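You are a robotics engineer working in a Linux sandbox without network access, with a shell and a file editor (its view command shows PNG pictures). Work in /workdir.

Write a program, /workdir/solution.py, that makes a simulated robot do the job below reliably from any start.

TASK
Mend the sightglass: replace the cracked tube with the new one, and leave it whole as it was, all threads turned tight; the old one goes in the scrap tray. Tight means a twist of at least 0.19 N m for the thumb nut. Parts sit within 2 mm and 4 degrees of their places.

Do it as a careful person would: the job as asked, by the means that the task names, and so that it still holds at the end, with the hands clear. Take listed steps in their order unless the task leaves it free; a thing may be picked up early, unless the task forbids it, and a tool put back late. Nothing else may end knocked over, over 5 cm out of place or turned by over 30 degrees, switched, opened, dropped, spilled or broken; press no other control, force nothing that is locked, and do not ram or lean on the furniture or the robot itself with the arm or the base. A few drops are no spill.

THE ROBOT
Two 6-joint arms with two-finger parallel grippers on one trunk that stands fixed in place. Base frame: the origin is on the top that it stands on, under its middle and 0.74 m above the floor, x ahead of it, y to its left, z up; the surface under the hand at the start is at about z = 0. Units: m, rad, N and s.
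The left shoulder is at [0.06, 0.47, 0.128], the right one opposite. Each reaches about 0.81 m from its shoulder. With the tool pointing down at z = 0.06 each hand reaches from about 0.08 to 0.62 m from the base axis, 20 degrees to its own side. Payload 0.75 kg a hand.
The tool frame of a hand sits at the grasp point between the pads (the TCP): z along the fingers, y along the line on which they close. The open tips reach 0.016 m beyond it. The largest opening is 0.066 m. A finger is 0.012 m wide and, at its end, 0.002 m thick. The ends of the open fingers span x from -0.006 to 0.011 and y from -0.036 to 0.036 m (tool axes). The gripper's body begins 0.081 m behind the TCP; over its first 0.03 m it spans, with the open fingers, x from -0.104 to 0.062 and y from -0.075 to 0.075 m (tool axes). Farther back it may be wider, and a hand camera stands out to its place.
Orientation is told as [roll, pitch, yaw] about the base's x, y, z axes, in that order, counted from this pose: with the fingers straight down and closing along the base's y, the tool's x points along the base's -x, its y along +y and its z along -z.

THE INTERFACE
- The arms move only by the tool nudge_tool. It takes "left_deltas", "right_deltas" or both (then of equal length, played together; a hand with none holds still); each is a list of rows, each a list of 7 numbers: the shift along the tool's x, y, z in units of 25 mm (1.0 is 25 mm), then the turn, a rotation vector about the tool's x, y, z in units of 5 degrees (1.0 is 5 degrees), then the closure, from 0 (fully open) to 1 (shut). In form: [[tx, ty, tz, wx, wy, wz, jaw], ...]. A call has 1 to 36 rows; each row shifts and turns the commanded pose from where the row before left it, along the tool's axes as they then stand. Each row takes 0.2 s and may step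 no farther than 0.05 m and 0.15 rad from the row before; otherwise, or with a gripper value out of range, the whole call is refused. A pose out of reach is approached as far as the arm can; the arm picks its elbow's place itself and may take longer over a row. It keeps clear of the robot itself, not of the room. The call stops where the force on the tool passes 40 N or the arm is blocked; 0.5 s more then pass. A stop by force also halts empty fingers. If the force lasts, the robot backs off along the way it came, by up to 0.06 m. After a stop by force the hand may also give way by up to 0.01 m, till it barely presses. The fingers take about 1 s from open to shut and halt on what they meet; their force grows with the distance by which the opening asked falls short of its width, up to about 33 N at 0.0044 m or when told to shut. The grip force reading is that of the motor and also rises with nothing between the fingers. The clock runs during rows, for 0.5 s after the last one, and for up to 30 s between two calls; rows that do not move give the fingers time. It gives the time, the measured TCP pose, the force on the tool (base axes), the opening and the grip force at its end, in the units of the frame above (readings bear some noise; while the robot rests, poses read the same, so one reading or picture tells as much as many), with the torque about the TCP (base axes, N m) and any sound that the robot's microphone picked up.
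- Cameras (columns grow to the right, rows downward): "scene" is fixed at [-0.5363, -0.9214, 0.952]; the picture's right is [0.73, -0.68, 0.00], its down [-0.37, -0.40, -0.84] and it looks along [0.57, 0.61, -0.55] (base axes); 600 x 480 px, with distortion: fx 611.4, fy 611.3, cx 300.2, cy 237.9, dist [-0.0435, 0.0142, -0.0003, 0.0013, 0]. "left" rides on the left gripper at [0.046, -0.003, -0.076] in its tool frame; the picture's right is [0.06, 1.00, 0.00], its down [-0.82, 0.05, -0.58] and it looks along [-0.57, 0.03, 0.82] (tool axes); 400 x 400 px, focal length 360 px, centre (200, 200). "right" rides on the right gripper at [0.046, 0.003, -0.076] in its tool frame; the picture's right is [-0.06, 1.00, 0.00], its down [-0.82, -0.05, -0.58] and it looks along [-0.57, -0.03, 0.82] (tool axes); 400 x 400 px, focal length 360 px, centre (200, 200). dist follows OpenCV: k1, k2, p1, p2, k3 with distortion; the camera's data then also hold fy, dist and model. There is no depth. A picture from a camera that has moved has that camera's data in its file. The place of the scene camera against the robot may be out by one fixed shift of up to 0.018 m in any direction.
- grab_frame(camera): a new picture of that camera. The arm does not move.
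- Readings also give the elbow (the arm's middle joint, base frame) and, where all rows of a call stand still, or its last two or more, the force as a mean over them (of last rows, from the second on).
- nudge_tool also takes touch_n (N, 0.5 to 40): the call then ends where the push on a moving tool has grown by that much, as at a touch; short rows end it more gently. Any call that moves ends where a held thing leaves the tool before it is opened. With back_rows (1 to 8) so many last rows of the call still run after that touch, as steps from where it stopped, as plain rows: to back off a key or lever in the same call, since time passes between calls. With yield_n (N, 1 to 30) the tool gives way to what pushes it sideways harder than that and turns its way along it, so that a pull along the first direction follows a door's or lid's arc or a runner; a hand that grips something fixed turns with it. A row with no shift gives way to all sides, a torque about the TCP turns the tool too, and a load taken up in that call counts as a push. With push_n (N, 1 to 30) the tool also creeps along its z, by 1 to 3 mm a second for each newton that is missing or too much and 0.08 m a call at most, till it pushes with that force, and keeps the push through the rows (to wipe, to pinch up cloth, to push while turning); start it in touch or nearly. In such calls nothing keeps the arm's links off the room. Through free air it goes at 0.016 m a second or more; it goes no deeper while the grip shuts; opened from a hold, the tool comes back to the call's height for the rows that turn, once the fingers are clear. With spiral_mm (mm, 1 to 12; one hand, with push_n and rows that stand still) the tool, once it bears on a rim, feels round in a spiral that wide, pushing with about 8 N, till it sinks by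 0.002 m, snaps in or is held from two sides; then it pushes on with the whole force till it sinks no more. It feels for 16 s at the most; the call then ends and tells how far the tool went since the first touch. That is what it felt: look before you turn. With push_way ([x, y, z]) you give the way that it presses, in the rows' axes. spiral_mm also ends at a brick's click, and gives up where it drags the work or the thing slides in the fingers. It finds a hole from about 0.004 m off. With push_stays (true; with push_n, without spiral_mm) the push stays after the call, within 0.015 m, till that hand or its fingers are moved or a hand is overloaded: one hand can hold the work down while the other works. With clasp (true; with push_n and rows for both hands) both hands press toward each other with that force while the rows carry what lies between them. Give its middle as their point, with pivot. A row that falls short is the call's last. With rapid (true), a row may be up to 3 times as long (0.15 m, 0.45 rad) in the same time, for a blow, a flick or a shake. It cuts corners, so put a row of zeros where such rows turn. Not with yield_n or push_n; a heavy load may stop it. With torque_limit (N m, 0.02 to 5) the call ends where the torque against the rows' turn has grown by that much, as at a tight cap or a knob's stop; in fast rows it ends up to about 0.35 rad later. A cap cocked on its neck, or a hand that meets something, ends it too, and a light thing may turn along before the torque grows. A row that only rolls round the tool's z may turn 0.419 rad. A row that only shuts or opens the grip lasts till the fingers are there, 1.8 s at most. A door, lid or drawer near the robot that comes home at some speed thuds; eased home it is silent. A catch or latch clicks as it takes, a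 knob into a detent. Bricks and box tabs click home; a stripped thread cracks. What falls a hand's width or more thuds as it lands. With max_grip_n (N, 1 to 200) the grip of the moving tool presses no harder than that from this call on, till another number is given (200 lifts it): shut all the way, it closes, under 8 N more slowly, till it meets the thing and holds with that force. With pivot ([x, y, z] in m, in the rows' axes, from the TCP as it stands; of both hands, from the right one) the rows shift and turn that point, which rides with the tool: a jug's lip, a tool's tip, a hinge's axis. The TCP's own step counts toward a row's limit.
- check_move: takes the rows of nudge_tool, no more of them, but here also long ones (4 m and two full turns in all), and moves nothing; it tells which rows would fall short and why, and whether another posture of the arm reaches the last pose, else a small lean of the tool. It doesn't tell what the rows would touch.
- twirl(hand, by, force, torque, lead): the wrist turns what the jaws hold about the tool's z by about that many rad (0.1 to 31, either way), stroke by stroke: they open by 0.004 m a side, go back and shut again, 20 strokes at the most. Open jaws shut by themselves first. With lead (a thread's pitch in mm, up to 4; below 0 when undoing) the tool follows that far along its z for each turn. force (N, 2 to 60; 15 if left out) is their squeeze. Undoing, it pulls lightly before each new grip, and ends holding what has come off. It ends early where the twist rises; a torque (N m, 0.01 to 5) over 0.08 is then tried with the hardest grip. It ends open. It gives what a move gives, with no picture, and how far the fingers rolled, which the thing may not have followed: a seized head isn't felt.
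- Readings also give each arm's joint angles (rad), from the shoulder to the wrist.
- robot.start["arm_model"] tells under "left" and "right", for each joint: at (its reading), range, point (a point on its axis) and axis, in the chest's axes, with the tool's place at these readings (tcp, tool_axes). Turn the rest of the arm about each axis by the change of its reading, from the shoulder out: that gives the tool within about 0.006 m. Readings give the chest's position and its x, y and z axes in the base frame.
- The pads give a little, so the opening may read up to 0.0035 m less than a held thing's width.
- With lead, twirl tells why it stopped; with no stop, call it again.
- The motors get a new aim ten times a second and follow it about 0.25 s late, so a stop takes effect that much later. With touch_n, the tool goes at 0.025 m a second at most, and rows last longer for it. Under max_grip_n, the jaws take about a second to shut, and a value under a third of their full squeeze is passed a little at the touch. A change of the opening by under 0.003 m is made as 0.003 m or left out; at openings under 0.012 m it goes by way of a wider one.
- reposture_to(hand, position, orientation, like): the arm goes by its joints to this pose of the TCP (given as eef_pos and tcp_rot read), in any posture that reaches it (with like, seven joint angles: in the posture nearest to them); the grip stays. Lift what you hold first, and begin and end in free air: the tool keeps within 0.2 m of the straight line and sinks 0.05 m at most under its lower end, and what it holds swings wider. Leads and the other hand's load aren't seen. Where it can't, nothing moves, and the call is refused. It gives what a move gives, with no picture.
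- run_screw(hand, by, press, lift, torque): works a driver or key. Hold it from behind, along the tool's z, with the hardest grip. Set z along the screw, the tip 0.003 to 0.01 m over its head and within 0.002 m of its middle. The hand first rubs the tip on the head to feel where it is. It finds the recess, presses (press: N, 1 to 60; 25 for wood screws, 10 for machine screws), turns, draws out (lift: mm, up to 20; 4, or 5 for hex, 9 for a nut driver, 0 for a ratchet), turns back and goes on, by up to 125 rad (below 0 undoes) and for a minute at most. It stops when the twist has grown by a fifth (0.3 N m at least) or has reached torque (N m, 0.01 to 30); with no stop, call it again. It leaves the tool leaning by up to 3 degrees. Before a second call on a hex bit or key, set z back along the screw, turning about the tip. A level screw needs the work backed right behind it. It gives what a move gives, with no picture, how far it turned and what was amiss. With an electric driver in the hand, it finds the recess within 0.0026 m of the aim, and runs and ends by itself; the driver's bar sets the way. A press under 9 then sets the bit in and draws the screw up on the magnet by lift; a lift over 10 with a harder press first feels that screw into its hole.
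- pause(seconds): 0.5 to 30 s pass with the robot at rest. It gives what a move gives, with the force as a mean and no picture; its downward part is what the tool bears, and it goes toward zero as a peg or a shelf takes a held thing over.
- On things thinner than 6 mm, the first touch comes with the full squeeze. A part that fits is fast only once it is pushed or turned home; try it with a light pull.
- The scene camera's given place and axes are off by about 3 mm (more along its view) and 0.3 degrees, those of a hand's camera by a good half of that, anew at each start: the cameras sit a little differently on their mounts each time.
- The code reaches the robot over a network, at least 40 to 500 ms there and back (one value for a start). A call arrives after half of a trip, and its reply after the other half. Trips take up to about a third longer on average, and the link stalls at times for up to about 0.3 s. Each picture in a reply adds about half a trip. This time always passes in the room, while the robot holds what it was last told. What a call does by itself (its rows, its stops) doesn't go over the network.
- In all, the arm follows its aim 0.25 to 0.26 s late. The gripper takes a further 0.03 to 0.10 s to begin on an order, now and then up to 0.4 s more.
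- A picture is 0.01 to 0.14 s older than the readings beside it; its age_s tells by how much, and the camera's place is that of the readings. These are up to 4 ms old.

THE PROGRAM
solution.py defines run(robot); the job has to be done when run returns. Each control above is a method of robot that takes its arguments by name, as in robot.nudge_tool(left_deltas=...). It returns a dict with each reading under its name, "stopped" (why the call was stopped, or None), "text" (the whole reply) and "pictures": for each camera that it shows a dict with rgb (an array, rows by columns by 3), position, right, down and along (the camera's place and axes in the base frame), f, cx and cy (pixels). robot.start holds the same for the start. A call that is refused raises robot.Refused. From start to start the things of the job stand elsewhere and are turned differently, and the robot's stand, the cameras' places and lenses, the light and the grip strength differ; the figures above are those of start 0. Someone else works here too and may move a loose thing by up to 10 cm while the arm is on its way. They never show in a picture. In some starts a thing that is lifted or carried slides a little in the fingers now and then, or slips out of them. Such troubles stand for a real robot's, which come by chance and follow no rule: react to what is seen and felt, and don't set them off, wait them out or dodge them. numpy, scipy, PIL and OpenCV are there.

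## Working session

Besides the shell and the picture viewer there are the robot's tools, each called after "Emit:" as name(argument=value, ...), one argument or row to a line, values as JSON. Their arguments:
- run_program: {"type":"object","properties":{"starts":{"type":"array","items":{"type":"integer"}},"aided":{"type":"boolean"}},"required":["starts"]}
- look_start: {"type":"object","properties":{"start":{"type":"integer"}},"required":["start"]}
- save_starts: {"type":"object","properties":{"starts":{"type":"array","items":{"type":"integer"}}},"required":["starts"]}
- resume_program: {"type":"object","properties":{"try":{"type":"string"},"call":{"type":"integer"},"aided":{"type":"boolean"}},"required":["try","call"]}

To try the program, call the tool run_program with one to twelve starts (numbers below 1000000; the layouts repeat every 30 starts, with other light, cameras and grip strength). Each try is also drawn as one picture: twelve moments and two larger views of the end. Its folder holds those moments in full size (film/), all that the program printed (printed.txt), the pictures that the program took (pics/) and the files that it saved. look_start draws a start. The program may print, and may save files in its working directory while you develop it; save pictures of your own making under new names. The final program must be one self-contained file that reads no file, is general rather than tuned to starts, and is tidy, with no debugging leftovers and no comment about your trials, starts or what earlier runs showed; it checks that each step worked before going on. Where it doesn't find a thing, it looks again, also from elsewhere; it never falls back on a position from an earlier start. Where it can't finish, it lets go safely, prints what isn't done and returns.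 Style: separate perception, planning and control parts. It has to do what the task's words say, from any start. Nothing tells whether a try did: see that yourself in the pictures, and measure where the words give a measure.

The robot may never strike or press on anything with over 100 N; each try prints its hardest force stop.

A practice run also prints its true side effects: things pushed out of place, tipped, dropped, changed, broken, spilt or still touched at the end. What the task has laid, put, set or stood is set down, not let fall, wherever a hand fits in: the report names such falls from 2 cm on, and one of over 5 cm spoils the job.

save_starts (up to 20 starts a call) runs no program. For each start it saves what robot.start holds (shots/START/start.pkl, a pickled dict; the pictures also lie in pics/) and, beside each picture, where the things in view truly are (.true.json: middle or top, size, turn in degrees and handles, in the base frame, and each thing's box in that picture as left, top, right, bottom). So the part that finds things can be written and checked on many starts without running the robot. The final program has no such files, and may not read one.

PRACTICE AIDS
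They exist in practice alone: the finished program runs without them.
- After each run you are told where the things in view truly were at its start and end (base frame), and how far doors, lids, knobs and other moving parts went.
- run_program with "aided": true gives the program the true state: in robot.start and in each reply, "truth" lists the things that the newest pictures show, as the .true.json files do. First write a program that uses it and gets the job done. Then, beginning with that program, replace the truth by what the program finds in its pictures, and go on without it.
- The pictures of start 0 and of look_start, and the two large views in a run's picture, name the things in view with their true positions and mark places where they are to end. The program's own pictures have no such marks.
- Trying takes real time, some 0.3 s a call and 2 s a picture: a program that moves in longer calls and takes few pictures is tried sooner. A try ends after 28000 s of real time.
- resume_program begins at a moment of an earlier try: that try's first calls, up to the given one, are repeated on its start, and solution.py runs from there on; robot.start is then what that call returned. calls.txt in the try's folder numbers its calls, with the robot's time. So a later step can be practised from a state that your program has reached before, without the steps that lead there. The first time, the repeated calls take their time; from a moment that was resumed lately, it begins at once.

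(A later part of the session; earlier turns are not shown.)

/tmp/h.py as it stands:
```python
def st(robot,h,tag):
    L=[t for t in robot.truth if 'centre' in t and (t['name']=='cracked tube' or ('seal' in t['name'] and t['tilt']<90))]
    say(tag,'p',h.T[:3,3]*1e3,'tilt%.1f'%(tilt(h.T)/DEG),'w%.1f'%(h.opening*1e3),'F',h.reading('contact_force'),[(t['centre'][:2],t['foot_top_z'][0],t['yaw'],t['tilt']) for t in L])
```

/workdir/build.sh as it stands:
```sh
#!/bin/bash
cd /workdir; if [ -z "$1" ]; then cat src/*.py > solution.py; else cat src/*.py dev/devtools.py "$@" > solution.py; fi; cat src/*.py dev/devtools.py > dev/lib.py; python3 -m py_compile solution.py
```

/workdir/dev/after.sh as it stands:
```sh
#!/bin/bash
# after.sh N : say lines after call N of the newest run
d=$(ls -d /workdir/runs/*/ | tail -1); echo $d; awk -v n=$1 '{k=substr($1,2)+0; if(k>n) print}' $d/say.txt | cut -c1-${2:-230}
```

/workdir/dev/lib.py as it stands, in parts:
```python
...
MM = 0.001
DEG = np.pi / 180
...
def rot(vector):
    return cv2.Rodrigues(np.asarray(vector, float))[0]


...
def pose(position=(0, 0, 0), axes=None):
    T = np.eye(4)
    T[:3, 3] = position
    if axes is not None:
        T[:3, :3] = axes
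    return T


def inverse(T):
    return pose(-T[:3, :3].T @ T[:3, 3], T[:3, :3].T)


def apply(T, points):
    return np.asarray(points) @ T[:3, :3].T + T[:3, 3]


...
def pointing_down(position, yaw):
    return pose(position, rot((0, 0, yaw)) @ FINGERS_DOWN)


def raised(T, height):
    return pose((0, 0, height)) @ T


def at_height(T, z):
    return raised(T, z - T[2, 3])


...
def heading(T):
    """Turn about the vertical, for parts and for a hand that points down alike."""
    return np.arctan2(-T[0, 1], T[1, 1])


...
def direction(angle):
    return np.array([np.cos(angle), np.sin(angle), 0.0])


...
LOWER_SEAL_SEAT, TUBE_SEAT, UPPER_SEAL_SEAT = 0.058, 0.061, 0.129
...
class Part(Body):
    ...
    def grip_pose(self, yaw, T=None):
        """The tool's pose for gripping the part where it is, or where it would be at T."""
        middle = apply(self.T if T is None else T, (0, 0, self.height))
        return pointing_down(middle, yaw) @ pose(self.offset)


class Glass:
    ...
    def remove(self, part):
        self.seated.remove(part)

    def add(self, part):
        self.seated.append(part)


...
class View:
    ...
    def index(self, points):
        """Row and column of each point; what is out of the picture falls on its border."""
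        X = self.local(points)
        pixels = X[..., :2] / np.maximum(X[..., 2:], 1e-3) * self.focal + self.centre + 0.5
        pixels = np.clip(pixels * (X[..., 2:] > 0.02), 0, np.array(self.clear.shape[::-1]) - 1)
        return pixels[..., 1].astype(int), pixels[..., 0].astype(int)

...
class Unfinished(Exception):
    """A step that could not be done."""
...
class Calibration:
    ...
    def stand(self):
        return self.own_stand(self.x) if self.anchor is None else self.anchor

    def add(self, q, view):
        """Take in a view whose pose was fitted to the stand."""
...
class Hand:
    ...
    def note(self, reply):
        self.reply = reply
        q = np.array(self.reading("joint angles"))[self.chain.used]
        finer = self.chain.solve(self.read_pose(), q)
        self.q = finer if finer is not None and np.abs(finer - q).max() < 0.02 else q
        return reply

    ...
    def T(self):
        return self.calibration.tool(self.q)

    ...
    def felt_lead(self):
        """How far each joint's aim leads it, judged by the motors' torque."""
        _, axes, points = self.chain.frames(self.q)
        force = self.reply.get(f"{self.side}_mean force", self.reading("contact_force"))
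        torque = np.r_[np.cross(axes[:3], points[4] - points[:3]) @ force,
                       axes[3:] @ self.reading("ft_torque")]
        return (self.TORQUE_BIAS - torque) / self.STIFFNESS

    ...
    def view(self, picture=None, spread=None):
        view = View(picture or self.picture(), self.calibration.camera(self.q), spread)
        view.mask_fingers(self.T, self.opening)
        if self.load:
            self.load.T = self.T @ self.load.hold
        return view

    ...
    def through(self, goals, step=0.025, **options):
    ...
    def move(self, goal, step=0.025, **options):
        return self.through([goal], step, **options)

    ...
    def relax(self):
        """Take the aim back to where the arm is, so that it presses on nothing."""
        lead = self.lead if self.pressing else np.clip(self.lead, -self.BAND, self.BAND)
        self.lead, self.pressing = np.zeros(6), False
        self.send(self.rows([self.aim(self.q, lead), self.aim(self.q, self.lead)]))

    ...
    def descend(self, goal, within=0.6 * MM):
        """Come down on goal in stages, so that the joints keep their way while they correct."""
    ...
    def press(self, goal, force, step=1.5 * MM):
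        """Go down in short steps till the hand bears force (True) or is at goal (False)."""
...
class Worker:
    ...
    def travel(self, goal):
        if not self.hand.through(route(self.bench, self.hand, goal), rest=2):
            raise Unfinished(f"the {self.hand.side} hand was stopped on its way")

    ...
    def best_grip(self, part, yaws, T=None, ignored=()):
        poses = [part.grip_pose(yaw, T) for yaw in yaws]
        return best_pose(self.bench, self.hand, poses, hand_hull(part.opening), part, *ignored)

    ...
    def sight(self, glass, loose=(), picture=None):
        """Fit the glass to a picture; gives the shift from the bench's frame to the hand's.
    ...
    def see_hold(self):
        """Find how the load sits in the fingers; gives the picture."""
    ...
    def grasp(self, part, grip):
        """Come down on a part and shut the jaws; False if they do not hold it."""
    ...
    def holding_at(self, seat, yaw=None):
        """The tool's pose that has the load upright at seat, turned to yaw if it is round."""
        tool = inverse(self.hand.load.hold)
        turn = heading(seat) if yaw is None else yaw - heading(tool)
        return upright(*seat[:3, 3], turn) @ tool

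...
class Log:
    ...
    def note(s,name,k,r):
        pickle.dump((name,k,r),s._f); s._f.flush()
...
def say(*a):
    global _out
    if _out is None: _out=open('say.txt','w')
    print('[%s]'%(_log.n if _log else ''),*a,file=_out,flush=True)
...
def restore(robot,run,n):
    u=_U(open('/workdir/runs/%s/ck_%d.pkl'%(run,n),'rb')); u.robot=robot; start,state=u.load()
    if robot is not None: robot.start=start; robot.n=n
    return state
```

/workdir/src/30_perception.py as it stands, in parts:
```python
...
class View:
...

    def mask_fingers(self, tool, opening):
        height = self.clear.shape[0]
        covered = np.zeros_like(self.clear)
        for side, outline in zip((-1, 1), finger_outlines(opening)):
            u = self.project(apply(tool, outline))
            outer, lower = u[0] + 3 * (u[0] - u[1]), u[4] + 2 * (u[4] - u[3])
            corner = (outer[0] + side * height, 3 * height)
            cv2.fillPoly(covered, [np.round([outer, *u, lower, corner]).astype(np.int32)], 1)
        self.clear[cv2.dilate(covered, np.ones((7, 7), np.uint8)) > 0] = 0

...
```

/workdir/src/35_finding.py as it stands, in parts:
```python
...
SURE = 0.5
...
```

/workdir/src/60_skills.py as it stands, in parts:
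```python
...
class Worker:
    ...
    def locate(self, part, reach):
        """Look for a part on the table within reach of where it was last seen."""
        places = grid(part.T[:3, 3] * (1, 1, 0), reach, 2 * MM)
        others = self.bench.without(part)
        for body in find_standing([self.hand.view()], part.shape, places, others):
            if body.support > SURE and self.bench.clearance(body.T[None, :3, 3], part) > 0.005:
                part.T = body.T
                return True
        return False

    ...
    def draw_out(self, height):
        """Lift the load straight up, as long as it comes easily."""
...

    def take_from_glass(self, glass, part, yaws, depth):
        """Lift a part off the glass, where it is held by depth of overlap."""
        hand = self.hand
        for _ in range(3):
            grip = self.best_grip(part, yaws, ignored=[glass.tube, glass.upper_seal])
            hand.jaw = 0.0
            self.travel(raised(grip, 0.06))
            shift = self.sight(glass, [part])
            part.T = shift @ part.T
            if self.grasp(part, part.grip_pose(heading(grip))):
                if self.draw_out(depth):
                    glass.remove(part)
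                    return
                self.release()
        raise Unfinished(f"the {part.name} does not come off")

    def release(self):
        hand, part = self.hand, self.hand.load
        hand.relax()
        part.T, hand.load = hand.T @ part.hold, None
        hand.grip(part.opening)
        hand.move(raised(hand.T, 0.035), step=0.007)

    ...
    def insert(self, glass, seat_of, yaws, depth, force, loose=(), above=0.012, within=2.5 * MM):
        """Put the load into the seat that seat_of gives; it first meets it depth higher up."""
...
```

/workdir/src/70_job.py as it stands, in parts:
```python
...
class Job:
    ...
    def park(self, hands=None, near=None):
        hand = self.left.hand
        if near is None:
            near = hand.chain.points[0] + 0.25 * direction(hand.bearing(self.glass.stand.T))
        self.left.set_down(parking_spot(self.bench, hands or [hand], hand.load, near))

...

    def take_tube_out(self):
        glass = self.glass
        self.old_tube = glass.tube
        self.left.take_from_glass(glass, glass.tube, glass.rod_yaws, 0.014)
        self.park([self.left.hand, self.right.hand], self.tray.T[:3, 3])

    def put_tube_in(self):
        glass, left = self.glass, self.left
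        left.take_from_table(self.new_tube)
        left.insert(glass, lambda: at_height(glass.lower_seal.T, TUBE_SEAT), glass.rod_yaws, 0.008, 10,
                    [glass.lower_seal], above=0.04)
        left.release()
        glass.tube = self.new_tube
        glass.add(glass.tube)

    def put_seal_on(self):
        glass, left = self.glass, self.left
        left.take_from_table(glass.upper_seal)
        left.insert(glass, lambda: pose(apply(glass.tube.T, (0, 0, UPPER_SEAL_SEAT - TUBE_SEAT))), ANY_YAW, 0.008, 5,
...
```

```bash
cd /workdir && dev/after.sh 0 200 | grep -v 'descend\|press ' | head -70
```

```text
/workdir/runs/034_start2/
[219]   fit sight b:0.68/268 lower_s:0.10/42 cracked:0.84/101 view[-0.14 -0.28 -0.07  0.1   0.03  0.07] body[-0.47  0.06  0.29  0.04  0.09  0.  ]
[227] grasp ['cracked tube'] True t426 p [160.7  107.61 136.27] yaw0  w43.0 Fz-1 Tz-0.03 TRUE [0.17, 0.11] foot 0.061 tilt 0
[227] gripped p [160.7  107.61 136.27] tilt0.3 w43.0 F [0.5, -3.6, -1.1] [([0.17, 0.11], 0.058, -90.0, 0), ([0.17, 0.11], 0.061, -90.0, 0)]
[230] pressed p [161.33 106.8  135.73] tilt0.5 w43.0 F [2.1, -1.8, 19.7] [([0.17, 0.109], 0.058, -90.0, 0), ([0.17, 0.109], 0.061, -90.0, 0)]
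[231] lift p [161.02 107.21 136.13] tilt0.4 w43.0 F [-0.5, -0.2, -7.2] [([0.17, 0.109], 0.058, -90.0, 0), ([0.17, 0.109], 0.061, -90.0, 0)]
[232] lift p [161.27 107.13 141.54] tilt0.3 w43.0 F [-1.0, 0.2, -6.8] [([0.171, 0.109], 0.063, -90.0, 0), ([0.171, 0.109], 0.066, -90.0, 0)]
[233] lift p [161.72 106.75 146.75] tilt0.3 w43.0 F [-0.1, -0.8, -6.8] [([0.171, 0.109], 0.069, -91.0, 0), ([0.171, 0.109], 0.072, -91.0, 0)]
[235]   fit see_hold b:0.84/126 body[ 0.13  0.72 -0.05 -0.44  1.35 -0.  ]
[235]   fit see_hold b:0.83/124 body[-0.04  0.61 -0.94 -0.39  0.21 -0.  ]
[235] [ 36.67  34.   117.67 127.33]
[235] upright p [159.96 107.99 169.85] tilt0.2 w43.0 F [-1.0, 0.4, -6.1] [([0.169, 0.11], 0.092, -91.0, 0), ([0.169, 0.11], 0.095, -91.0, 0)]
[252] pressed p [160.54 107.24 135.69] tilt0.5 w43.0 F [1.5, -3.2, 16.5] [([0.17, 0.109], 0.058, -91.0, 0), ([0.17, 0.109], 0.061, -91.0, 0)]
[253] rock p [162.23 107.31 136.31] tilt1.8 w43.0 F [-3.0, 9.2, -0.8] [([0.17, 0.109], 0.058, -91.0, 1), ([0.171, 0.109], 0.061, -91.0, 1)]
[254] rock p [164.72 108.12 136.86] tilt3.9 w43.0 F [-2.8, 6.3, 12.6] [([0.17, 0.109], 0.058, -90.0, 3), ([0.172, 0.109], 0.061, -90.0, 3)]
[255] rock p [166.04 107.97 137.15] tilt5.9 w43.0 F [-5.3, 11.7, 8.4] [([0.17, 0.109], 0.058, -90.0, 4), ([0.172, 0.109], 0.061, -90.0, 4)]
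[256] lift p [167.17 106.2  157.03] tilt6.5 w43.0 F [-1.2, 0.0, -7.1] [([0.172, 0.104], 0.077, -91.0, 4), ([0.174, 0.106], 0.08, -91.0, 4)]
[257] lift p [166.33 108.13 157.69] tilt5.9 w43.0 F [-2.9, 9.7, -3.9] [([0.172, 0.107], 0.077, -91.0, 4), ([0.173, 0.109], 0.081, -91.0, 4)]
[258] lift p [165.76 108.75 147.34] tilt5.7 w43.0 F [-2.0, 5.3, -1.7] [([0.17, 0.11], 0.068, -90.0, 3), ([0.172, 0.11], 0.071, -90.0, 3)]
[260]   fit see_hold b:0.84/125 body[-2.13  0.53  0.86 -0.44 -0.93  0.  ]
[260]   fit see_hold b:0.80/124 body[-0.57 -0.38  0.31  0.21  0.04  0.  ]
[260] [ 30.67  32.67 107.67 116.67]
[260] upright p [162.11 105.19 165.92] tilt0.2 w43.0 F [1.5, -0.1, -6.6] [([0.174, 0.108], 0.087, -90.0, 3), ([0.173, 0.108], 0.09, -90.0, 3)]
[273] pressed p [159.3  108.35 136.3 ] tilt1.0 w43.0 F [1.2, -0.9, 10.9] [([0.17, 0.11], 0.058, -90.0, 1), ([0.169, 0.11], 0.061, -90.0, 1)]
[274] lift p [159.16 108.92 137.15] tilt1.2 w43.0 F [1.6, -0.9, -7.8] [([0.169, 0.111], 0.059, -90.0, 1), ([0.169, 0.111], 0.062, -90.0, 1)]
[275] lift p [159.54 108.96 141.13] tilt1.0 w43.0 F [0.1, -0.6, -6.9] [([0.17, 0.111], 0.063, -90.0, 1), ([0.169, 0.111], 0.066, -90.0, 1)]
[276] lift p [158.52 108.13 146.81] tilt0.8 w43.0 F [1.3, -0.9, -6.1] [([0.169, 0.11], 0.069, -90.0, 1), ([0.168, 0.11], 0.072, -90.0, 1)]
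[278]   fit see_hold b:0.84/125 body[ 0.15 -0.03 -0.03  0.03  0.11  0.  ]
[278]   fit see_hold b:0.84/125 body[ 0.05 -0.   -0.02  0.01  0.03  0.  ]
[278] [ 38.    38.67 125.67 132.67]
[278] upright p [159.76 108.37 168.67] tilt0.4 w43.0 F [-0.2, -0.3, -7.2] [([0.171, 0.111], 0.09, -90.0, 2), ([0.17, 0.111], 0.093, -90.0, 2)]
[292] pressed p [160.8  108.34 135.47] tilt1.0 w43.0 F [2.5, -3.2, 16.5] [([0.17, 0.11], 0.058, -90.0, 0), ([0.17, 0.11], 0.061, -90.0, 0)]
[293] rock p [161.9  108.82 136.08] tilt2.6 w43.0 F [-2.3, 6.8, -0.2] [([0.17, 0.11], 0.058, -91.0, 1), ([0.17, 0.111], 0.061, -91.0, 1)]
[294] rock p [162.11 108.75 135.88] tilt4.8 w43.0 F [-3.9, 8.2, 10.4] [([0.17, 0.11], 0.058, -90.0, 1), ([0.17, 0.11], 0.061, -90.0, 1)]
[295] rock p [162.54 108.7  135.67] tilt6.8 w43.0 F [-6.1, 9.6, 10.1] [([0.17, 0.11], 0.058, -89.0, 1), ([0.17, 0.11], 0.061, -89.0, 1)]
[296] lift p [166.56 105.63 156.84] tilt7.3 w43.0 F [-1.0, -1.1, -6.6] [([0.175, 0.103], 0.077, -90.0, 4), ([0.175, 0.105], 0.08, -90.0, 4)]
[297] lift p [161.47 106.2  157.19] tilt7.2 w43.0 F [-1.9, 4.5, -1.0] [([0.17, 0.105], 0.078, -89.0, 3), ([0.17, 0.106], 0.081, -89.0, 3)]
[298] lift p [162.17 108.9  146.75] tilt6.7 w43.0 F [-1.6, 3.5, 0.4] [([0.17, 0.11], 0.069, -89.0, 0), ([0.17, 0.11], 0.072, -89.0, 0)]
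[300]   fit see_hold b:0.79/125 body[-3.08 -0.63 -0.88  0.53 -3.32 -0.  ]
[300]   fit see_hold b:0.75/122 body[-1.29  0.1  -0.64 -0.18 -1.81 -0.  ]
[300] [ 39.33 103.67 120.67 134.  ]
[300] upright p [160.88 107.16 166.85] tilt0.3 w43.0 F [0.3, -0.4, -6.6] [([0.177, 0.11], 0.087, -89.0, 6), ([0.173, 0.11], 0.09, -89.0, 6)]
[310]   fit see_hold b:0.81/126 body[-0.78  0.17  0.09 -0.   -0.61 -0.  ]
[310]   fit see_hold b:0.81/125 body[-0.59  0.24  0.12 -0.21 -0.36 -0.  ]
[318] release   t537 p [148.83 -48.79 102.64] yaw0  w56.0 Fz-6 Tz-0.01 
[318] set_down   t537 p [148.83 -48.79 102.64] yaw0  w56.0 Fz-6 Tz-0.01 
[318] CHECKPOINT 318 
[320] look p [161.1  107.36 201.99] tilt0.7 w65.8 F [1.8, -5.7, -1.1] [([0.16, -0.047], 0.0, -89.0, 0), ([0.16, -0.047], 0.003, -89.0, 0)]
[322] look p [137.15 110.29 202.22] tilt0.6 w65.8 F [2.2, -4.2, 1.2] [([0.16, -0.047], 0.0, -89.0, 0), ([0.16, -0.047], 0.003, -89.0, 0)]
[324] look p [172.94 131.25 204.9 ] tilt0.8 w65.8 F [0.9, -3.9, 1.5] [([0.16, -0.047], 0.0, -89.0, 0), ([0.16, -0.047], 0.003, -89.0, 0)]
[326] look p [160.89 109.46 166.67] tilt0.7 w65.8 F [0.6, -1.8, 4.3] [([0.16, -0.047], 0.003, -89.0, 0)]
```

```bash
cd /workdir && cat >> /tmp/h.py <<'E'
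def shade(view,P): return np.median(view.rgb[view.index(P)].mean(-1))
def clings(view,tube):
    eye=apply(inverse(tube.T),view.T[:3,3]); a0=np.arctan2(eye[1],eye[0]); o=[]
    for r in (.024,.033):
        o.append([shade(view,apply(tube.T,[r*direction(a0+s*a*DEG)+(0,0,.007) for a in range(62,80,2)])) for s in (-1,1)])
    return np.array(o).ravel()
E
cat > /tmp/r.py <<'E'
def run(robot):
    global _log
    robot=_log=Log(robot)
    job,k=restore(robot,'028_start2',215)
    robot.n=212
    w=job.left; h=w.hand; glass=job.glass; part=glass.tube
    h.note(robot.pause(seconds=.5)); h.lead=h.felt_lead(); h.pressing=True; h.jaw=1; h.relax()
    grip=w.best_grip(part,glass.rod_yaws,ignored=[glass.tube,glass.upper_seal]); h.grip(.022)
    h.move(raised(h.T,.035),step=.007); h.jaw=0
    w.travel(raised(grip,.06)); part.T=w.sight(glass,[part])@part.T
    w.grasp(part,part.grip_pose(heading(grip))); st(robot,h,'gripped')
    T0=h.T; glass.remove(part)
    for d in ((0,.0035,0),(0,0,0),(0,-.0045,0),(0,0,0),(-.005,0,0),(0,0,0)):
        h.press(raised(h.T,-12*MM),6); st(robot,h,'pressed')
        h.relax(); T1=at_height(T0,h.T[2,3])@pose(d)
        if any(d): h.move(T1,rest=2); h.pressing=True; st(robot,h,'side')
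        for z in (1.5,3,4.5,6,10):
            h.move(raised(T1,z*MM),rest=2); h.pressing=True; st(robot,h,'lift')
        h.move(raised(T0,30*MM),rest=2); v=h.view(w.see_hold()); say(clings(v,part)); st(robot,h,'upright')
        seal=[t for t in robot.truth if 'seal' in t['name'] and t['tilt']<90]
        seat=raised(glass.stand.T,TUBE_SEAT)
        if seal and seal[0]['foot_top_z'][0]<.06: seat[:2,3]+=np.array(seal[0]['centre'][:2])-(.17,.11)
        h.descend(raised(w.holding_at(seat,heading(T0)),10*MM))
E
./build.sh dev/trace.py /tmp/h.py /tmp/r.py
```

```text
(no output)
```

Emit:
resume_program(
  try="028_start2",
  call=212,
  aided=true,
)

```text
start 2: the program ran to its end; ended at 570 s after 138 calls; force stops 0; side effects: sg tube old is still touched; picture: runs/035_start2/film.png
truly, at the start (base frame, m): new tube middle [0.177, 0.252, 0.038], turned 138.0 degrees; top flange middle [0.17, 0.11, 0.152], turned -90.0 degrees; thumb nut middle [0.214, 0.11, 0.164], turned -90.0 degrees; thumb nut middle [0.148, 0.148, 0.164], turned -90.0 degrees; thumb nut middle [0.148, 0.072, 0.164], turned -90.0 degrees; cracked tube middle [0.17, 0.11, 0.099], turned -90.0 degrees; scrap tray top [0.119, -0.193, 0.004], turned -103.0 degrees; leaflet middle [0.454, 0.189, 0.133], turned -87.0 degrees
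truly, at the end (base frame, m): rubber seal middle [0.17, 0.11, 0.066], turned -91.0 degrees; new tube middle [0.177, 0.252, 0.038], turned 138.0 degrees; rubber seal middle [-0.065, 0.158, 0.006], turned -75.0 degrees; top flange middle [-0.054, 0.3, 0.017], turned -135.0 degrees; thumb nut middle [0.066, 0.261, 0.018], turned -37.0 degrees; thumb nut middle [0.016, 0.2, 0.018], turned -15.0 degrees; thumb nut middle [0.236, 0.312, 0.018], turned 20.0 degrees; cracked tube middle [0.17, 0.11, 0.108], turned -91.0 degrees; scrap tray top [0.119, -0.193, 0.004], turned -103.0 degrees; leaflet middle [0.454, 0.189, 0.133], turned -87.0 degrees; can bell middle [-0.1, 0.09, 0.015], turned -77.0 degrees; scrap tray middle [0.119, -0.193, 0.02], turned -103.0 degrees
```

```bash
cd /workdir && dev/after.sh 0 200 | grep -v 'descend\|press \|fit ' | head -70
```

```text
/workdir/runs/035_start2/
[225] grasp ['cracked tube'] True t423 p [161.13 107.73 135.01] yaw0  w43.0 Fz10 Tz0.02 TRUE [0.17, 0.11] foot 0.061 tilt 0
[225] gripped p [161.13 107.73 135.01] tilt0.1 w43.0 F [0.3, -2.6, 9.6] [([0.17, 0.11], 0.058, -91.0, 0), ([0.17, 0.11], 0.061, -91.0, 0)]
[226] pressed p [161.13 107.73 135.01] tilt0.1 w43.0 F [0.2, -0.7, 9.7] [([0.17, 0.11], 0.058, -91.0, 0), ([0.17, 0.11], 0.061, -91.0, 0)]
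[228] side p [160.64 109.83 135.07] tilt0.5 w43.0 F [1.8, -12.9, 2.2] [([0.169, 0.111], 0.058, -91.0, 0), ([0.169, 0.112], 0.061, -91.0, 0)]
[229] lift p [160.62 110.03 136.68] tilt0.4 w43.0 F [0.9, -1.8, -5.9] [([0.17, 0.112], 0.058, -90.0, 2), ([0.17, 0.112], 0.062, -90.0, 0)]
[230] lift p [160.71 110.13 137.18] tilt0.4 w43.0 F [0.6, -3.3, -5.8] [([0.17, 0.112], 0.058, -90.0, 3), ([0.17, 0.112], 0.063, -91.0, 0)]
[231] lift p [160.79 110.33 139.19] tilt0.3 w43.0 F [0.7, -3.8, -5.8] [([0.17, 0.112], 0.058, -90.0, 5), ([0.17, 0.112], 0.065, -91.0, 0)]
[232] lift p [160.98 110.04 140.29] tilt0.2 w43.0 F [-0.2, -4.6, -5.0] [([0.17, 0.112], 0.058, -90.0, 7), ([0.17, 0.112], 0.066, -91.0, 0)]
[233] lift p [160.85 110.96 143.89] tilt0.2 w43.0 F [0.3, -2.4, -6.3] [([0.17, 0.113], 0.057, -90.0, 11), ([0.17, 0.113], 0.07, -91.0, 0)]
[235] [ 33.67  60.33 119.67 127.33]
[235] upright p [160.21 108.27 162.94] tilt0.3 w43.0 F [0.3, -0.1, -6.0] [([0.169, 0.111], 0.076, -90.0, 11), ([0.169, 0.111], 0.089, -91.0, 1)]
[249] pressed p [161.32 108.51 135.02] tilt0.2 w43.0 F [1.1, -2.6, 16.0] [([0.17, 0.11], 0.058, -91.0, 0), ([0.17, 0.11], 0.061, -91.0, 0)]
[251] lift p [161.41 107.82 137.12] tilt0.2 w43.0 F [-2.0, 9.1, -3.2] [([0.17, 0.11], 0.06, -91.0, 0), ([0.17, 0.11], 0.063, -91.0, 0)]
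[252] lift p [161.2  107.63 138.02] tilt0.2 w43.0 F [-2.9, 8.4, -2.5] [([0.17, 0.109], 0.061, -91.0, 0), ([0.17, 0.109], 0.064, -91.0, 0)]
[253] lift p [161.29 107.23 138.53] tilt0.1 w43.0 F [-2.3, 9.3, -3.3] [([0.17, 0.109], 0.062, -91.0, 0), ([0.17, 0.109], 0.064, -91.0, 0)]
[254] lift p [161.36 106.86 142.43] tilt0.1 w43.0 F [-0.2, 1.1, -6.7] [([0.17, 0.109], 0.065, -91.0, 0), ([0.17, 0.109], 0.068, -91.0, 0)]
[255] lift p [161.05 107.17 144.03] tilt0.1 w43.0 F [1.8, -6.0, -4.0] [([0.17, 0.109], 0.067, -91.0, 0), ([0.17, 0.109], 0.07, -91.0, 0)]
[257] [ 39.67  38.67 128.67 139.33]
[257] upright p [160.91 106.97 163.72] tilt0.1 w43.0 F [0.7, -0.8, -6.0] [([0.17, 0.109], 0.087, -91.0, 0), ([0.17, 0.109], 0.089, -91.0, 0)]
[273] pressed p [160.84 107.94 135.11] tilt0.2 w43.0 F [-0.4, -0.3, 16.2] [([0.17, 0.11], 0.058, -90.0, 0), ([0.17, 0.11], 0.061, -90.0, 0)]
[275] side p [160.92 105.76 136.05] tilt0.5 w43.0 F [-2.1, 13.8, -0.7] [([0.17, 0.108], 0.059, -91.0, 1), ([0.17, 0.108], 0.062, -91.0, 1)]
[276] lift p [161.31 105.35 135.77] tilt0.6 w43.0 F [-4.2, 16.1, -1.4] [([0.17, 0.108], 0.058, -91.0, 1), ([0.17, 0.108], 0.061, -91.0, 1)]
[277] lift p [161.41 105.34 135.89] tilt0.6 w43.0 F [0.5, 1.6, -4.6] [([0.17, 0.108], 0.058, -90.0, 1), ([0.17, 0.108], 0.061, -90.0, 1)]
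[278] lift p [161.6  105.34 136.58] tilt0.5 w43.0 F [-1.9, 6.0, -7.5] [([0.17, 0.108], 0.059, -90.0, 1), ([0.17, 0.108], 0.062, -90.0, 1)]
[279] lift p [160.68 104.26 140.98] tilt0.2 w43.0 F [-1.2, 0.3, -7.4] [([0.17, 0.108], 0.058, -90.0, 6), ([0.17, 0.106], 0.067, -91.0, 0)]
[280] lift p [161.47 103.69 144.25] tilt0.2 w43.0 F [-0.3, -0.3, -6.7] [([0.171, 0.107], 0.061, -91.0, 4), ([0.17, 0.106], 0.07, -91.0, 0)]
[282] [ 36.67 103.33 128.33 139.33]
[282] upright p [161.4  108.08 165.59] tilt0.3 w43.0 F [-0.7, -0.2, -5.7] [([0.171, 0.111], 0.083, -90.0, 2), ([0.17, 0.11], 0.092, -90.0, 0)]
[294] pressed p [161.14 106.7  134.73] tilt0.5 w43.0 F [-1.2, -3.2, 19.9] [([0.17, 0.109], 0.058, -90.0, 0), ([0.17, 0.109], 0.061, -91.0, 0)]
[296] lift p [161.93 107.92 135.1 ] tilt0.3 w43.0 F [-1.1, 4.4, -3.6] [([0.171, 0.11], 0.058, -90.0, 0), ([0.171, 0.11], 0.061, -91.0, 0)]
[297] lift p [161.81 108.32 135.61] tilt0.1 w43.0 F [-1.2, 6.3, -4.7] [([0.171, 0.11], 0.058, -90.0, 0), ([0.171, 0.11], 0.061, -91.0, 1)]
[298] lift p [161.99 108.93 137.22] tilt0.2 w43.0 F [0.3, -1.0, -5.9] [([0.171, 0.111], 0.058, -90.0, 0), ([0.171, 0.111], 0.063, -90.0, 1)]
[299] lift p [161.78 109.14 137.83] tilt0.3 w43.0 F [0.3, -1.1, -5.3] [([0.171, 0.111], 0.058, -90.0, 0), ([0.171, 0.111], 0.063, -90.0, 1)]
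[300] lift p [160.87 108.76 140.34] tilt0.5 w43.0 F [0.9, 0.0, -6.7] [([0.171, 0.111], 0.058, -90.0, 1), ([0.17, 0.112], 0.066, -90.0, 1)]
[302] [ 84.33  28.33 119.67 122.  ]
[302] upright p [161.21 108.64 160.95] tilt0.3 w43.0 F [-0.7, -1.9, -6.0] [([0.171, 0.11], 0.078, -91.0, 2), ([0.17, 0.111], 0.087, -90.0, 1)]
[313] pressed p [160.81 109.07 135.16] tilt0.5 w43.0 F [-1.4, 1.7, 12.8] [([0.17, 0.11], 0.058, -90.0, 0), ([0.169, 0.111], 0.061, -90.0, 0)]
[315] side p [163.97 108.64 135.27] tilt0.3 w43.0 F [-5.7, 10.5, -0.5] [([0.171, 0.11], 0.058, -91.0, 0), ([0.172, 0.111], 0.061, -91.0, 1)]
[316] lift p [164.46 108.05 135.49] tilt0.4 w43.0 F [-4.2, 5.2, 1.7] [([0.172, 0.11], 0.058, -91.0, 0), ([0.173, 0.11], 0.061, -91.0, 1)]
[317] lift p [164.56 107.66 136.48] tilt0.3 w43.0 F [-2.3, 1.5, -8.0] [([0.172, 0.11], 0.058, -90.0, 1), ([0.173, 0.11], 0.062, -90.0, 1)]
[318] lift p [164.66 107.56 136.88] tilt0.3 w43.0 F [-1.0, -3.5, -3.8] [([0.172, 0.11], 0.058, -90.0, 2), ([0.173, 0.11], 0.062, -90.0, 1)]
[319] lift p [164.84 108.37 138.77] tilt0.4 w43.0 F [-1.3, -1.8, -7.4] [([0.172, 0.111], 0.06, -90.0, 2), ([0.174, 0.111], 0.064, -90.0, 1)]
[320] lift p [166.11 108.9  142.34] tilt0.6 w43.0 F [-0.7, -1.2, -7.0] [([0.174, 0.112], 0.062, -90.0, 2), ([0.175, 0.112], 0.068, -91.0, 1)]
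[322] [ 30.67  21.33 120.67 121.33]
[322] upright p [160.31 109.28 162.92] tilt0.4 w43.0 F [0.0, 0.0, -6.9] [([0.168, 0.111], 0.083, -90.0, 1), ([0.169, 0.112], 0.088, -91.0, 1)]
[336] pressed p [161.17 106.24 135.15] tilt1.0 w43.0 F [0.6, -3.4, 16.0] [([0.17, 0.109], 0.058, -90.0, 0), ([0.17, 0.108], 0.061, -91.0, 0)]
[338] lift p [160.72 107.23 137.31] tilt0.4 w43.0 F [-3.5, 9.3, -2.8] [([0.17, 0.109], 0.058, -90.0, 0), ([0.169, 0.109], 0.063, -91.0, 0)]
[339] lift p [160.81 107.34 138.02] tilt0.3 w43.0 F [-2.2, 7.2, -2.3] [([0.17, 0.109], 0.058, -90.0, 0), ([0.169, 0.109], 0.064, -91.0, 0)]
[340] lift p [160.8  107.44 138.12] tilt0.2 w43.0 F [-1.9, 7.5, -2.9] [([0.17, 0.109], 0.058, -91.0, 0), ([0.169, 0.109], 0.064, -91.0, 1)]
[341] lift p [161.19 108.57 140.49] tilt0.3 w43.0 F [0.3, -0.8, -7.8] [([0.171, 0.11], 0.06, -90.0, 0), ([0.17, 0.111], 0.066, -91.0, 0)]
[342] lift p [161.16 108.58 143.31] tilt0.2 w43.0 F [-0.4, -0.8, -6.4] [([0.17, 0.11], 0.062, -91.0, 1), ([0.17, 0.111], 0.069, -90.0, 1)]
[344] [ 96.33  24.33 122.33 132.33]
[344] upright p [161.39 108.55 164.93] tilt0.1 w43.0 F [-0.3, -1.1, -6.8] [([0.171, 0.11], 0.082, -90.0, 2), ([0.17, 0.111], 0.09, -90.0, 1)]
```

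```bash
cd /workdir && cat >> /tmp/h.py <<'E'
def tt(robot):
    L={t['name'][0]:t for t in robot.truth if 'centre' in t and (t['name']=='cracked tube' or ('seal' in t['name'] and t['tilt']<90))}
    return ' '.join('%s(%d,%d,%d/%d)'%(k,*np.round((np.array(t['centre'][:2])-(.17,.11))*1e3),round(t['foot_top_z'][0]*1e3)-(58 if k=='r' else 61),t['tilt']) for k,t in sorted(L.items()))
def setup(robot,n):
    global _log
    robot=Log(robot)
    job,k=restore(robot,'028_start2',215)
    robot.n=n
    w=job.left; h=w.hand; glass=job.glass; part=glass.tube
    h.note(robot.pause(seconds=.5)); h.lead=h.felt_lead(); h.pressing=True; h.jaw=1
    h.move(at_height(h.T,.0215),rest=2); h.relax()
    grip=w.best_grip(part,glass.rod_yaws,ignored=[glass.tube,glass.upper_seal]); h.grip(.022)
    h.move(raised(h.T,.035),step=.007); h.jaw=0
    w.travel(raised(grip,.06)); part.T=w.sight(glass,[part])@part.T
    w.grasp(part,part.grip_pose(heading(grip))); glass.remove(part)
    return robot,w,h,glass,part
def reseat(robot,w,h,glass,yaw):
    for _ in range(4):
        w.see_hold()
        seal=[t for t in robot.truth if 'seal' in t['name'] and t['tilt']<90]
        seat=raised(glass.stand.T,TUBE_SEAT)
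        if seal and seal[0]['foot_top_z'][0]<.062: seat[:2,3]+=np.array(seal[0]['centre'][:2])-(.17,.11)
        G=w.holding_at(seat,yaw)
        h.descend(raised(G,10*MM)); h.press(raised(G,-4*MM),7)
        if h.T[2,3]<G[2,3]+2.5*MM: return True
        h.move(raised(G,.02),step=.005,rest=2)
E
cat > /tmp/r.py <<'E'
def run(robot):
    robot,w,h,glass,part=setup(robot,211)
    yaw=heading(h.T); h.press(raised(h.T,-5*MM),7)
    M={'A':[(2.5,0),(2.5,3),(2.5,6),(3,9),(6,10),(10,11)],
       'B':[(2,0),(2,4),(2,8),(2.5,12),(6,13),(11,13)],
       'C':[(3,0),(3,4),(-3,5),(-3,8),(4,9),(-6,10),(8,11)],
       'D':[(3,0),(3,3),(4,6),(6,8),(10,9)]}
    for k,m in enumerate('ABCDEFABCDEF'):
        T0=w.holding_at(raised(glass.stand.T,TUBE_SEAT),yaw); T0[2,3]=h.T[2,3]; s=1 if k<6 else -1; o=[tt(robot)]
        if m in M:
            h.relax()
            for y,z in M[m]:
                h.move(raised(T0,z*MM)@pose((0,s*y*MM,0)),rest=2); h.pressing=True; o.append(tt(robot))
        else:
            T1=h.T
            P,ax=(pose((0,s*.022,.075)),np.array([s,0,0])) if m=='E' else (pose((-.022,0,.075)),np.array([0,1.5,0]))
            for a in (2,4,6):
                G=T1@P@pose(axes=rot(ax*a*DEG))@inverse(P)
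                h.move(raised(G,-2*MM),rest=2); h.pressing=True; h.press(raised(G,-6*MM),10); o.append(tt(robot))
            T1=h.T
            for z in (4,8,12): h.move(raised(T1,z*MM),rest=2); o.append(tt(robot))
        h.move(raised(h.T,8*MM),rest=2); h.move(raised(T0,26*MM),rest=2)
        say(m,s,' | '.join(o),'=>',tt(robot))
        if not reseat(robot,w,h,glass,yaw): say('no reseat',tt(robot)); break
E
./build.sh /tmp/h.py /tmp/r.py
```

```text
(no output)
```

Emit:
resume_program(
  try="028_start2",
  call=211,
  aided=true,
)

```text
start 2: the program ran to its end; ended at 695 s after 241 calls; force stops 0; side effects: sg tube old is still touched; picture: runs/036_start2/film.png
truly, at the start (base frame, m): new tube middle [0.177, 0.252, 0.038], turned 138.0 degrees; top flange middle [0.17, 0.11, 0.152], turned -90.0 degrees; thumb nut middle [0.214, 0.11, 0.164], turned -90.0 degrees; thumb nut middle [0.148, 0.148, 0.164], turned -90.0 degrees; thumb nut middle [0.148, 0.072, 0.164], turned -90.0 degrees; cracked tube middle [0.17, 0.11, 0.099], turned -90.0 degrees; scrap tray top [0.119, -0.193, 0.004], turned -103.0 degrees; leaflet middle [0.454, 0.189, 0.133], turned -87.0 degrees
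truly, at the end (base frame, m):
```

```bash
cd /workdir && cat $(ls -d runs/*/ | tail -1)say.txt
```

```text
[] A 1 c(0,-1,0/0) r(0,-1,0/0) | c(0,2,0/0) r(0,2,0/0) | c(0,2,1/0) r(0,2,0/1) | c(0,2,3/0) r(0,2,0/4) | c(0,4,6/1) r(0,2,0/5) | c(1,7,8/1) r(0,1,0/0) | c(0,11,8/1) r(0,1,0/0) => c(0,2,25/0) r(0,1,0/0)
[] B 1 c(-1,1,0/0) r(0,1,0/0) | c(-1,1,0/0) r(0,2,0/0) | c(-1,2,2/1) r(0,2,0/3) | c(-1,3,7/1) r(0,1,0/0) | c(-1,4,10/1) r(0,1,0/0) | c(-1,5,11/0) r(0,1,0/0) | c(-2,10,12/0) r(0,1,0/0) => c(0,0,26/0) r(0,1,0/0)
[] C 1 c(0,1,0/0) r(-1,1,0/0) | c(-1,2,0/0) r(-1,1,0/0) | c(-1,3,2/0) r(-1,2,0/3) | c(-2,-2,2/1) r(-1,0,0/0) | c(-2,-1,3/1) r(-1,0,0/2) | c(-2,3,7/0) r(-1,2,2/7) | c(-2,-4,8/0) r(-1,-1,-1/8) | c(-3,6,7/3) r(-1,3,-1/12) => c(0,-2,23/3) r(0,0,0/0)
[] D 1 c(0,0,0/0) r(0,0,0/0) | c(-1,2,0/0) r(0,1,0/0) | c(-1,2,1/0) r(-1,1,0/1) | c(-2,3,5/1) r(-1,2,0/6) | c(0,5,8/1) r(-1,1,0/0) | c(-1,10,9/1) r(-1,1,0/0) => c(-2,2,25/1) r(-1,1,0/0)
[] E 1 c(-2,1,0/1) r(-1,1,0/0) | c(-2,2,0/1) r(-1,1,0/0) | c(-2,4,0/2) r(-1,1,0/0) | c(-2,5,0/4) r(-1,1,0/2) | c(-2,6,4/4) r(-1,2,-1/9) | c(-2,5,8/4) r(0,0,0/0) | c(-3,6,13/4) r(0,0,0/0) => c(-1,2,28/2) r(0,0,0/0)
[] F 1 c(-1,0,0/1) r(0,0,0/0) | c(1,0,0/3) r(0,0,0/0) | c(3,0,-1/5) r(0,0,0/0) | c(5,0,0/8) r(0,0,0/0) | c(6,2,1/8) r(1,1,0/0) | c(6,1,7/8) r(1,1,0/0) | c(5,0,12/8) r(1,1,0/0) => c(-1,-2,28/1) r(1,1,0/0)
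[] A -1 c(0,1,0/0) r(1,1,0/0) | c(-1,-1,0/0) r(0,0,0/0) | c(-2,-1,1/1) r(-1,-1,0/1) | c(-1,-2,6/1) r(0,-1,0/5) | c(-1,-3,8/1) r(-1,-2,-2/10) | c(-1,-5,9/1) r(-1,-4,-2/11) | c(-1,-9,11/1) r(-2,-8,2/4) => c(-1,0,27/0) r(-1,-7,-1/9)
[] no reseat c(-5,-7,14/1) r(-3,-9,-1/10)
```

```bash
cd /workdir && cat > /tmp/r.py <<'E'
def run(robot):
    robot,w,h,glass,part=setup(robot,210)
    yaw=heading(h.T); h.press(raised(h.T,-5*MM),7)
    for k,m in enumerate('FNFNFNFNFNFNF'):
        T0=w.holding_at(raised(glass.stand.T,TUBE_SEAT),yaw); T0[2,3]=h.T[2,3]; o=[tt(robot)]
        T1=h.T
        if m=='F':
            P=pose((-.022,0,.075))
            for a in (3,6,9):
                G=T1@P@pose(axes=rot((0,a*DEG,0)))@inverse(P)
                h.move(raised(G,-2*MM),rest=2); h.pressing=True; h.press(raised(G,-6*MM),10); o.append(tt(robot))
            T1=h.T
        for z in (4,8,12): h.move(raised(T1,z*MM),rest=2); o.append(tt(robot))
        h.move(raised(T0,26*MM),rest=2)
        say(m,' | '.join(o),'=>',tt(robot))
        if not reseat(robot,w,h,glass,yaw): say('no reseat',tt(robot)); break
E
./build.sh /tmp/h.py /tmp/r.py
```

```text
(no output)
```

Emit:
resume_program(
  try="028_start2",
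  call=210,
  aided=true,
)

```text
start 2: the program ran to its end; ended at 828 s after 351 calls; force stops 0; side effects: sg tube old is still touched; picture: runs/037_start2/film.png
truly, at the start (base frame, m): new tube middle [0.177, 0.252, 0.038], turned 138.0 degrees; top flange middle [0.17, 0.11, 0.152], turned -90.0 degrees; thumb nut middle [0.214, 0.11, 0.164], turned -90.0 degrees; thumb nut middle [0.148, 0.148, 0.164], turned -90.0 degrees; thumb nut middle [0.148, 0.072, 0.164], turned -90.0 degrees; cracked tube middle [0.17, 0.11, 0.099], turned -90.0 degrees; scrap tray top [0.119, -0.193, 0.004], turned -103.0 degrees; leaflet middle [0.454, 0.189, 0.133], turned -87.0 degrees
truly, at the end (base frame, m): rubber seal middle [0.171, 0.111, 0.063], turned -90.0 degrees; new tube middle [0.177, 0.252, 0.038], turned 138.0 degrees; rubber seal middle [-0.063, 0.16, 0.006], turned -75.0 degrees; top flange middle [-0.054, 0.3, 0.017], turned -135.0 degrees; thumb nut middle [0.066, 0.261, 0.018], turned -37.0 degrees; thumb nut middle [0.016, 0.2, 0.018], turned -15.0 degrees; thumb nut middle [0.236, 0.312, 0.018], turned 20.0 degrees; cracked tube middle [0.171, 0.111, 0.099], turned -90.0 degrees; scrap tray top [0.119, -0.193, 0.004], turned -103.0 degrees; leaflet middle [0.454, 0.189, 0.133], turned -87.0 degrees; can bell middle [-0.1, 0.09, 0.015], turned -77.0 degrees; scrap tray middle [0.119, -0.193, 0.02], turned -103.0 degrees
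```

```bash
cd /workdir && cat $(ls -d runs/*/ | tail -1)say.txt
```

```text
[] F c(0,-1,0/0) r(0,-1,0/0) | c(2,-1,0/2) r(1,-1,0/2) | c(4,-1,0/5) r(1,-1,0/5) | c(6,-1,0/8) r(0,-1,0/0) | c(5,0,2/8) r(0,-1,0/0) | c(6,-1,7/8) r(0,-1,0/0) | c(6,-1,12/8) r(0,-1,0/0) => c(4,1,27/2) r(0,-1,0/0)
[] N c(0,-1,0/0) r(0,-1,0/0) | c(-2,-1,4/0) r(-1,-1,0/0) | c(-1,-1,6/0) r(-1,-1,0/0) | c(0,-1,11/0) r(-1,-1,0/0) => c(-1,0,26/0) r(-1,-1,0/0)
[] F c(-1,-2,0/0) r(-1,-1,0/0) | c(0,-2,0/2) r(-1,-1,0/0) | c(2,-2,0/5) r(-1,-1,0/0) | c(4,-2,0/8) r(-1,-1,0/0) | c(5,-1,4/8) r(-1,-1,0/0) | c(4,-2,8/8) r(-1,-1,0/0) | c(5,-3,12/8) r(-1,-1,0/0) => c(1,-1,27/1) r(-1,-1,0/0)
[] N c(-2,-1,0/0) r(-1,-1,0/0) | c(-2,0,3/0) r(-1,-1,0/1) | c(-2,0,7/0) r(-1,0,1/4) | c(-1,-1,13/0) r(-1,-1,1/10) => c(-2,0,27/0) r(-2,0,9/16)
[] F c(-1,2,0/0) r(-1,1,0/0) | c(0,1,0/1) r(-1,1,0/0) | c(2,1,0/4) r(-1,1,0/0) | c(4,1,0/7) r(-1,1,0/0) | c(5,3,1/6) r(1,2,-1/5) | c(5,3,7/7) r(1,1,0/0) | c(5,1,13/7) r(1,1,0/0) => c(0,-1,28/2) r(1,1,0/0)
[] N c(1,-1,0/1) r(1,0,0/0) | c(1,-1,4/1) r(1,-1,0/0) | c(2,-2,8/1) r(1,-1,0/0) | c(1,0,13/1) r(1,-1,0/0) => c(-2,1,26/0) r(1,-1,0/0)
[] F c(0,-1,0/1) r(1,-1,0/0) | c(2,-1,0/2) r(1,-1,0/0) | c(4,-1,0/5) r(1,-1,0/0) | c(6,-1,0/8) r(1,-1,0/0) | c(6,1,3/8) r(1,0,0/0) | c(7,-1,8/8) r(1,0,0/0) | c(6,-1,13/8) r(1,0,0/0) => c(0,-1,27/1) r(1,0,0/0)
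[] N c(0,-1,0/1) r(1,-1,0/0) | c(0,0,2/1) r(1,-1,0/0) | c(0,-1,8/1) r(1,-1,0/0) | c(0,-2,13/1) r(1,-1,0/0) => c(-1,-2,27/1) r(1,-1,0/0)
[] F c(0,-2,0/0) r(1,-1,0/0) | c(2,-2,0/2) r(1,-1,0/0) | c(4,-2,0/6) r(1,-1,0/0) | c(6,-2,0/8) r(1,-1,0/0) | c(7,-3,3/9) r(1,-2,0/0) | c(7,-3,8/9) r(1,-1,0/0) | c(7,-3,14/9) r(1,-1,0/0) => c(-1,-2,28/1) r(1,-1,0/0)
[] N c(0,-2,0/0) r(0,-1,0/0) | c(0,-2,3/0) r(0,-2,3/0) | c(0,-2,7/0) r(0,-2,7/1) | c(0,-3,13/0) r(0,-3,12/1) => c(-2,-1,27/0) r(-1,-1,26/1)
[] F c(0,0,0/0) r(0,0,0/0) | c(1,0,0/2) r(0,0,0/2) | c(3,0,0/5) r(0,0,0/5) | c(5,0,0/8) r(0,0,0/0) | c(7,2,2/8) r(1,1,-1/4) | c(7,1,7/8) r(1,1,0/0) | c(5,-1,13/8) r(1,1,0/0) => c(0,-2,27/1) r(1,1,0/0)
[] N c(0,1,0/0) r(1,1,0/0) | c(-1,2,2/0) r(-1,2,2/0) | c(0,1,7/0) r(0,1,7/0) | c(0,2,12/1) r(1,2,12/1) => c(-1,0,27/0) r(0,0,27/0)
[] F c(0,1,0/0) r(0,1,0/0) | c(1,1,0/1) r(0,1,0/0) | c(3,1,0/4) r(0,1,0/0) | c(6,2,0/7) r(0,1,0/0) | c(6,2,2/7) r(1,2,-1/7) | c(5,2,9/7) r(1,1,0/0) | c(6,2,12/7) r(1,1,0/0) => c(1,1,27/2) r(1,1,0/0)
```

```bash
cd /workdir && python3 - <<'E'
import re
p='src/30_perception.py'; s=open(p).read()
s=s.replace('''    def mask_fingers(self''','''    def shade(self, points):
        return np.median(self.rgb[self.index(points)].mean(-1))

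    def mask_fingers(self''')
open(p,'w').write(s)
p='src/35_finding.py'; s=open(p).read()
s+='''

def seal_clings(view, tube):
    """Whether a dark ring stands out on both sides of the tube's foot."""
    eye = apply(inverse(tube.T), view.T[:3, 3])
    for side in (-1, 1):
        arc = np.array([direction(np.arctan2(eye[1], eye[0]) + side * a * DEG) for a in range(62, 80, 2)])
        ring = min(view.shade(apply(tube.T, r * arc + (0, 0, z)))
                   for r in (0.0235, 0.025) for z in (0.007, 0.001, -0.005))
        if ring > 0.55 * view.shade(apply(tube.T, 0.033 * arc)):
            return False
    return True
'''
open(p,'w').write(s)
p='src/60_skills.py'; s=open(p).read()
a=s.index('    def take_from_glass'); b=s.index('    def release')
s=s[:a]+'''    def grip_in_glass(self, glass, part, yaws):
        hand = self.hand
        for _ in range(3):
            grip = self.best_grip(part, yaws, ignored=[glass.tube, glass.upper_seal])
            hand.jaw = 0.0
            self.travel(raised(grip, 0.06))
            shift = self.sight(glass, [part])
            part.T = shift @ part.T
            if self.grasp(part, part.grip_pose(heading(grip))):
                glass.remove(part)
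                return
        raise Unfinished(f"the {part.name} could not be gripped")

    def take_from_glass(self, glass, part, yaws, depth):
        """Lift a part off the glass, where it is held by depth of overlap."""
        for _ in range(3):
            self.grip_in_glass(glass, part, yaws)
            if self.draw_out(depth):
                return
            self.release()
            glass.add(part)
        raise Unfinished(f"the {part.name} does not come off")

    def rock_out(self):
        """Tip the held tube over the edge of its foot, so that its seal lets go, and lift it."""
        hand = self.hand
        hand.press(raised(hand.T, -6 * MM), 7)
        start, edge = hand.T, pose((-0.022, 0, hand.load.height))
        for angle in (3, 6, 9):
            tipped = start @ edge @ pose(axes=rot((0, angle * DEG, 0))) @ inverse(edge)
            hand.move(raised(tipped, -2 * MM), rest=2)
            hand.pressing = True
            hand.press(raised(tipped, -6 * MM), 10)
        hand.relax()
        self.draw_out(0.014)
        hand.through([raised(start, 0.026), raised(start, 0.045)], step=0.005, rest=2)

'''+s[b:]
s=s.replace('''            if body.support > SURE and self.bench''','''            if body.support > 0.4 and self.bench''')
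open(p,'w').write(s)
p='src/70_job.py'; s=open(p).read()
a=s.index('    def take_tube_out'); b=s.index('    def put_tube_in')
s=s[:a]+'''    def take_tube_out(self):
        glass, left = self.glass, self.left
        self.old_tube = glass.tube
        left.grip_in_glass(glass, glass.tube, glass.rod_yaws)
        for _ in range(5):
            left.rock_out()
            if not seal_clings(left.hand.view(left.see_hold()), self.old_tube):
                break
            left.insert(glass, lambda: raised(glass.stand.T, TUBE_SEAT), glass.rod_yaws, 0.012, 7, above=0.03)
        else:
            raise Unfinished("the lower seal clings to the cracked tube")
        self.park([self.left.hand, self.right.hand], self.tray.T[:3, 3])
        yaw = heading(left.hand.T)
        left.hand.jaw = 0.0
        left.travel(pointing_down(glass.stand.T[:3, 3] + (0, 0, 0.2) - 0.02 * direction(yaw), yaw))
        left.sight(glass, [glass.lower_seal])

'''+s[b:]
open(p,'w').write(s)
E
echo "def run(robot): drive(robot,('028_start2',215))" > /tmp/r.py; ./build.sh dev/trace.py /tmp/r.py
```

```text
(no output)
```

Emit:
resume_program(
  try="028_start2",
  call=215,
  aided=true,
)

```text
start 2: the program ran to its end; ended at 1055 s after 470 calls; force stops 0; side effects: none; picture: runs/038_start2/film.png
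truly, at the start (base frame, m): new tube middle [0.177, 0.252, 0.038], turned 138.0 degrees; top flange middle [0.17, 0.11, 0.152], turned -90.0 degrees; thumb nut middle [0.214, 0.11, 0.164], turned -90.0 degrees; thumb nut middle [0.148, 0.148, 0.164], turned -90.0 degrees; thumb nut middle [0.148, 0.072, 0.164], turned -90.0 degrees; cracked tube middle [0.17, 0.11, 0.099], turned -90.0 degrees; scrap tray top [0.119, -0.193, 0.004], turned -103.0 degrees; leaflet middle [0.454, 0.189, 0.133], turned -87.0 degrees
truly, at the end (base frame, m): new tube middle [0.171, 0.11, 0.099], turned 136.0 degrees; top flange middle [0.171, 0.11, 0.154], turned -90.0 degrees; thumb nut middle [0.214, 0.11, 0.162], turned 118.0 degrees; thumb nut middle [0.148, 0.148, 0.169], turned 43.0 degrees; thumb nut middle [0.148, 0.072, 0.169], turned 41.0 degrees; cracked tube middle [0.158, -0.051, 0.038], turned -90.0 degrees; scrap tray top [0.119, -0.193, 0.004], turned -103.0 degrees; can bell middle [-0.1, 0.09, 0.015], turned -77.0 degrees; scrap tray middle [0.119, -0.193, 0.02], turned -103.0 degrees; leaflet middle [0.454, 0.189, 0.133], turned -87.0 degrees
```

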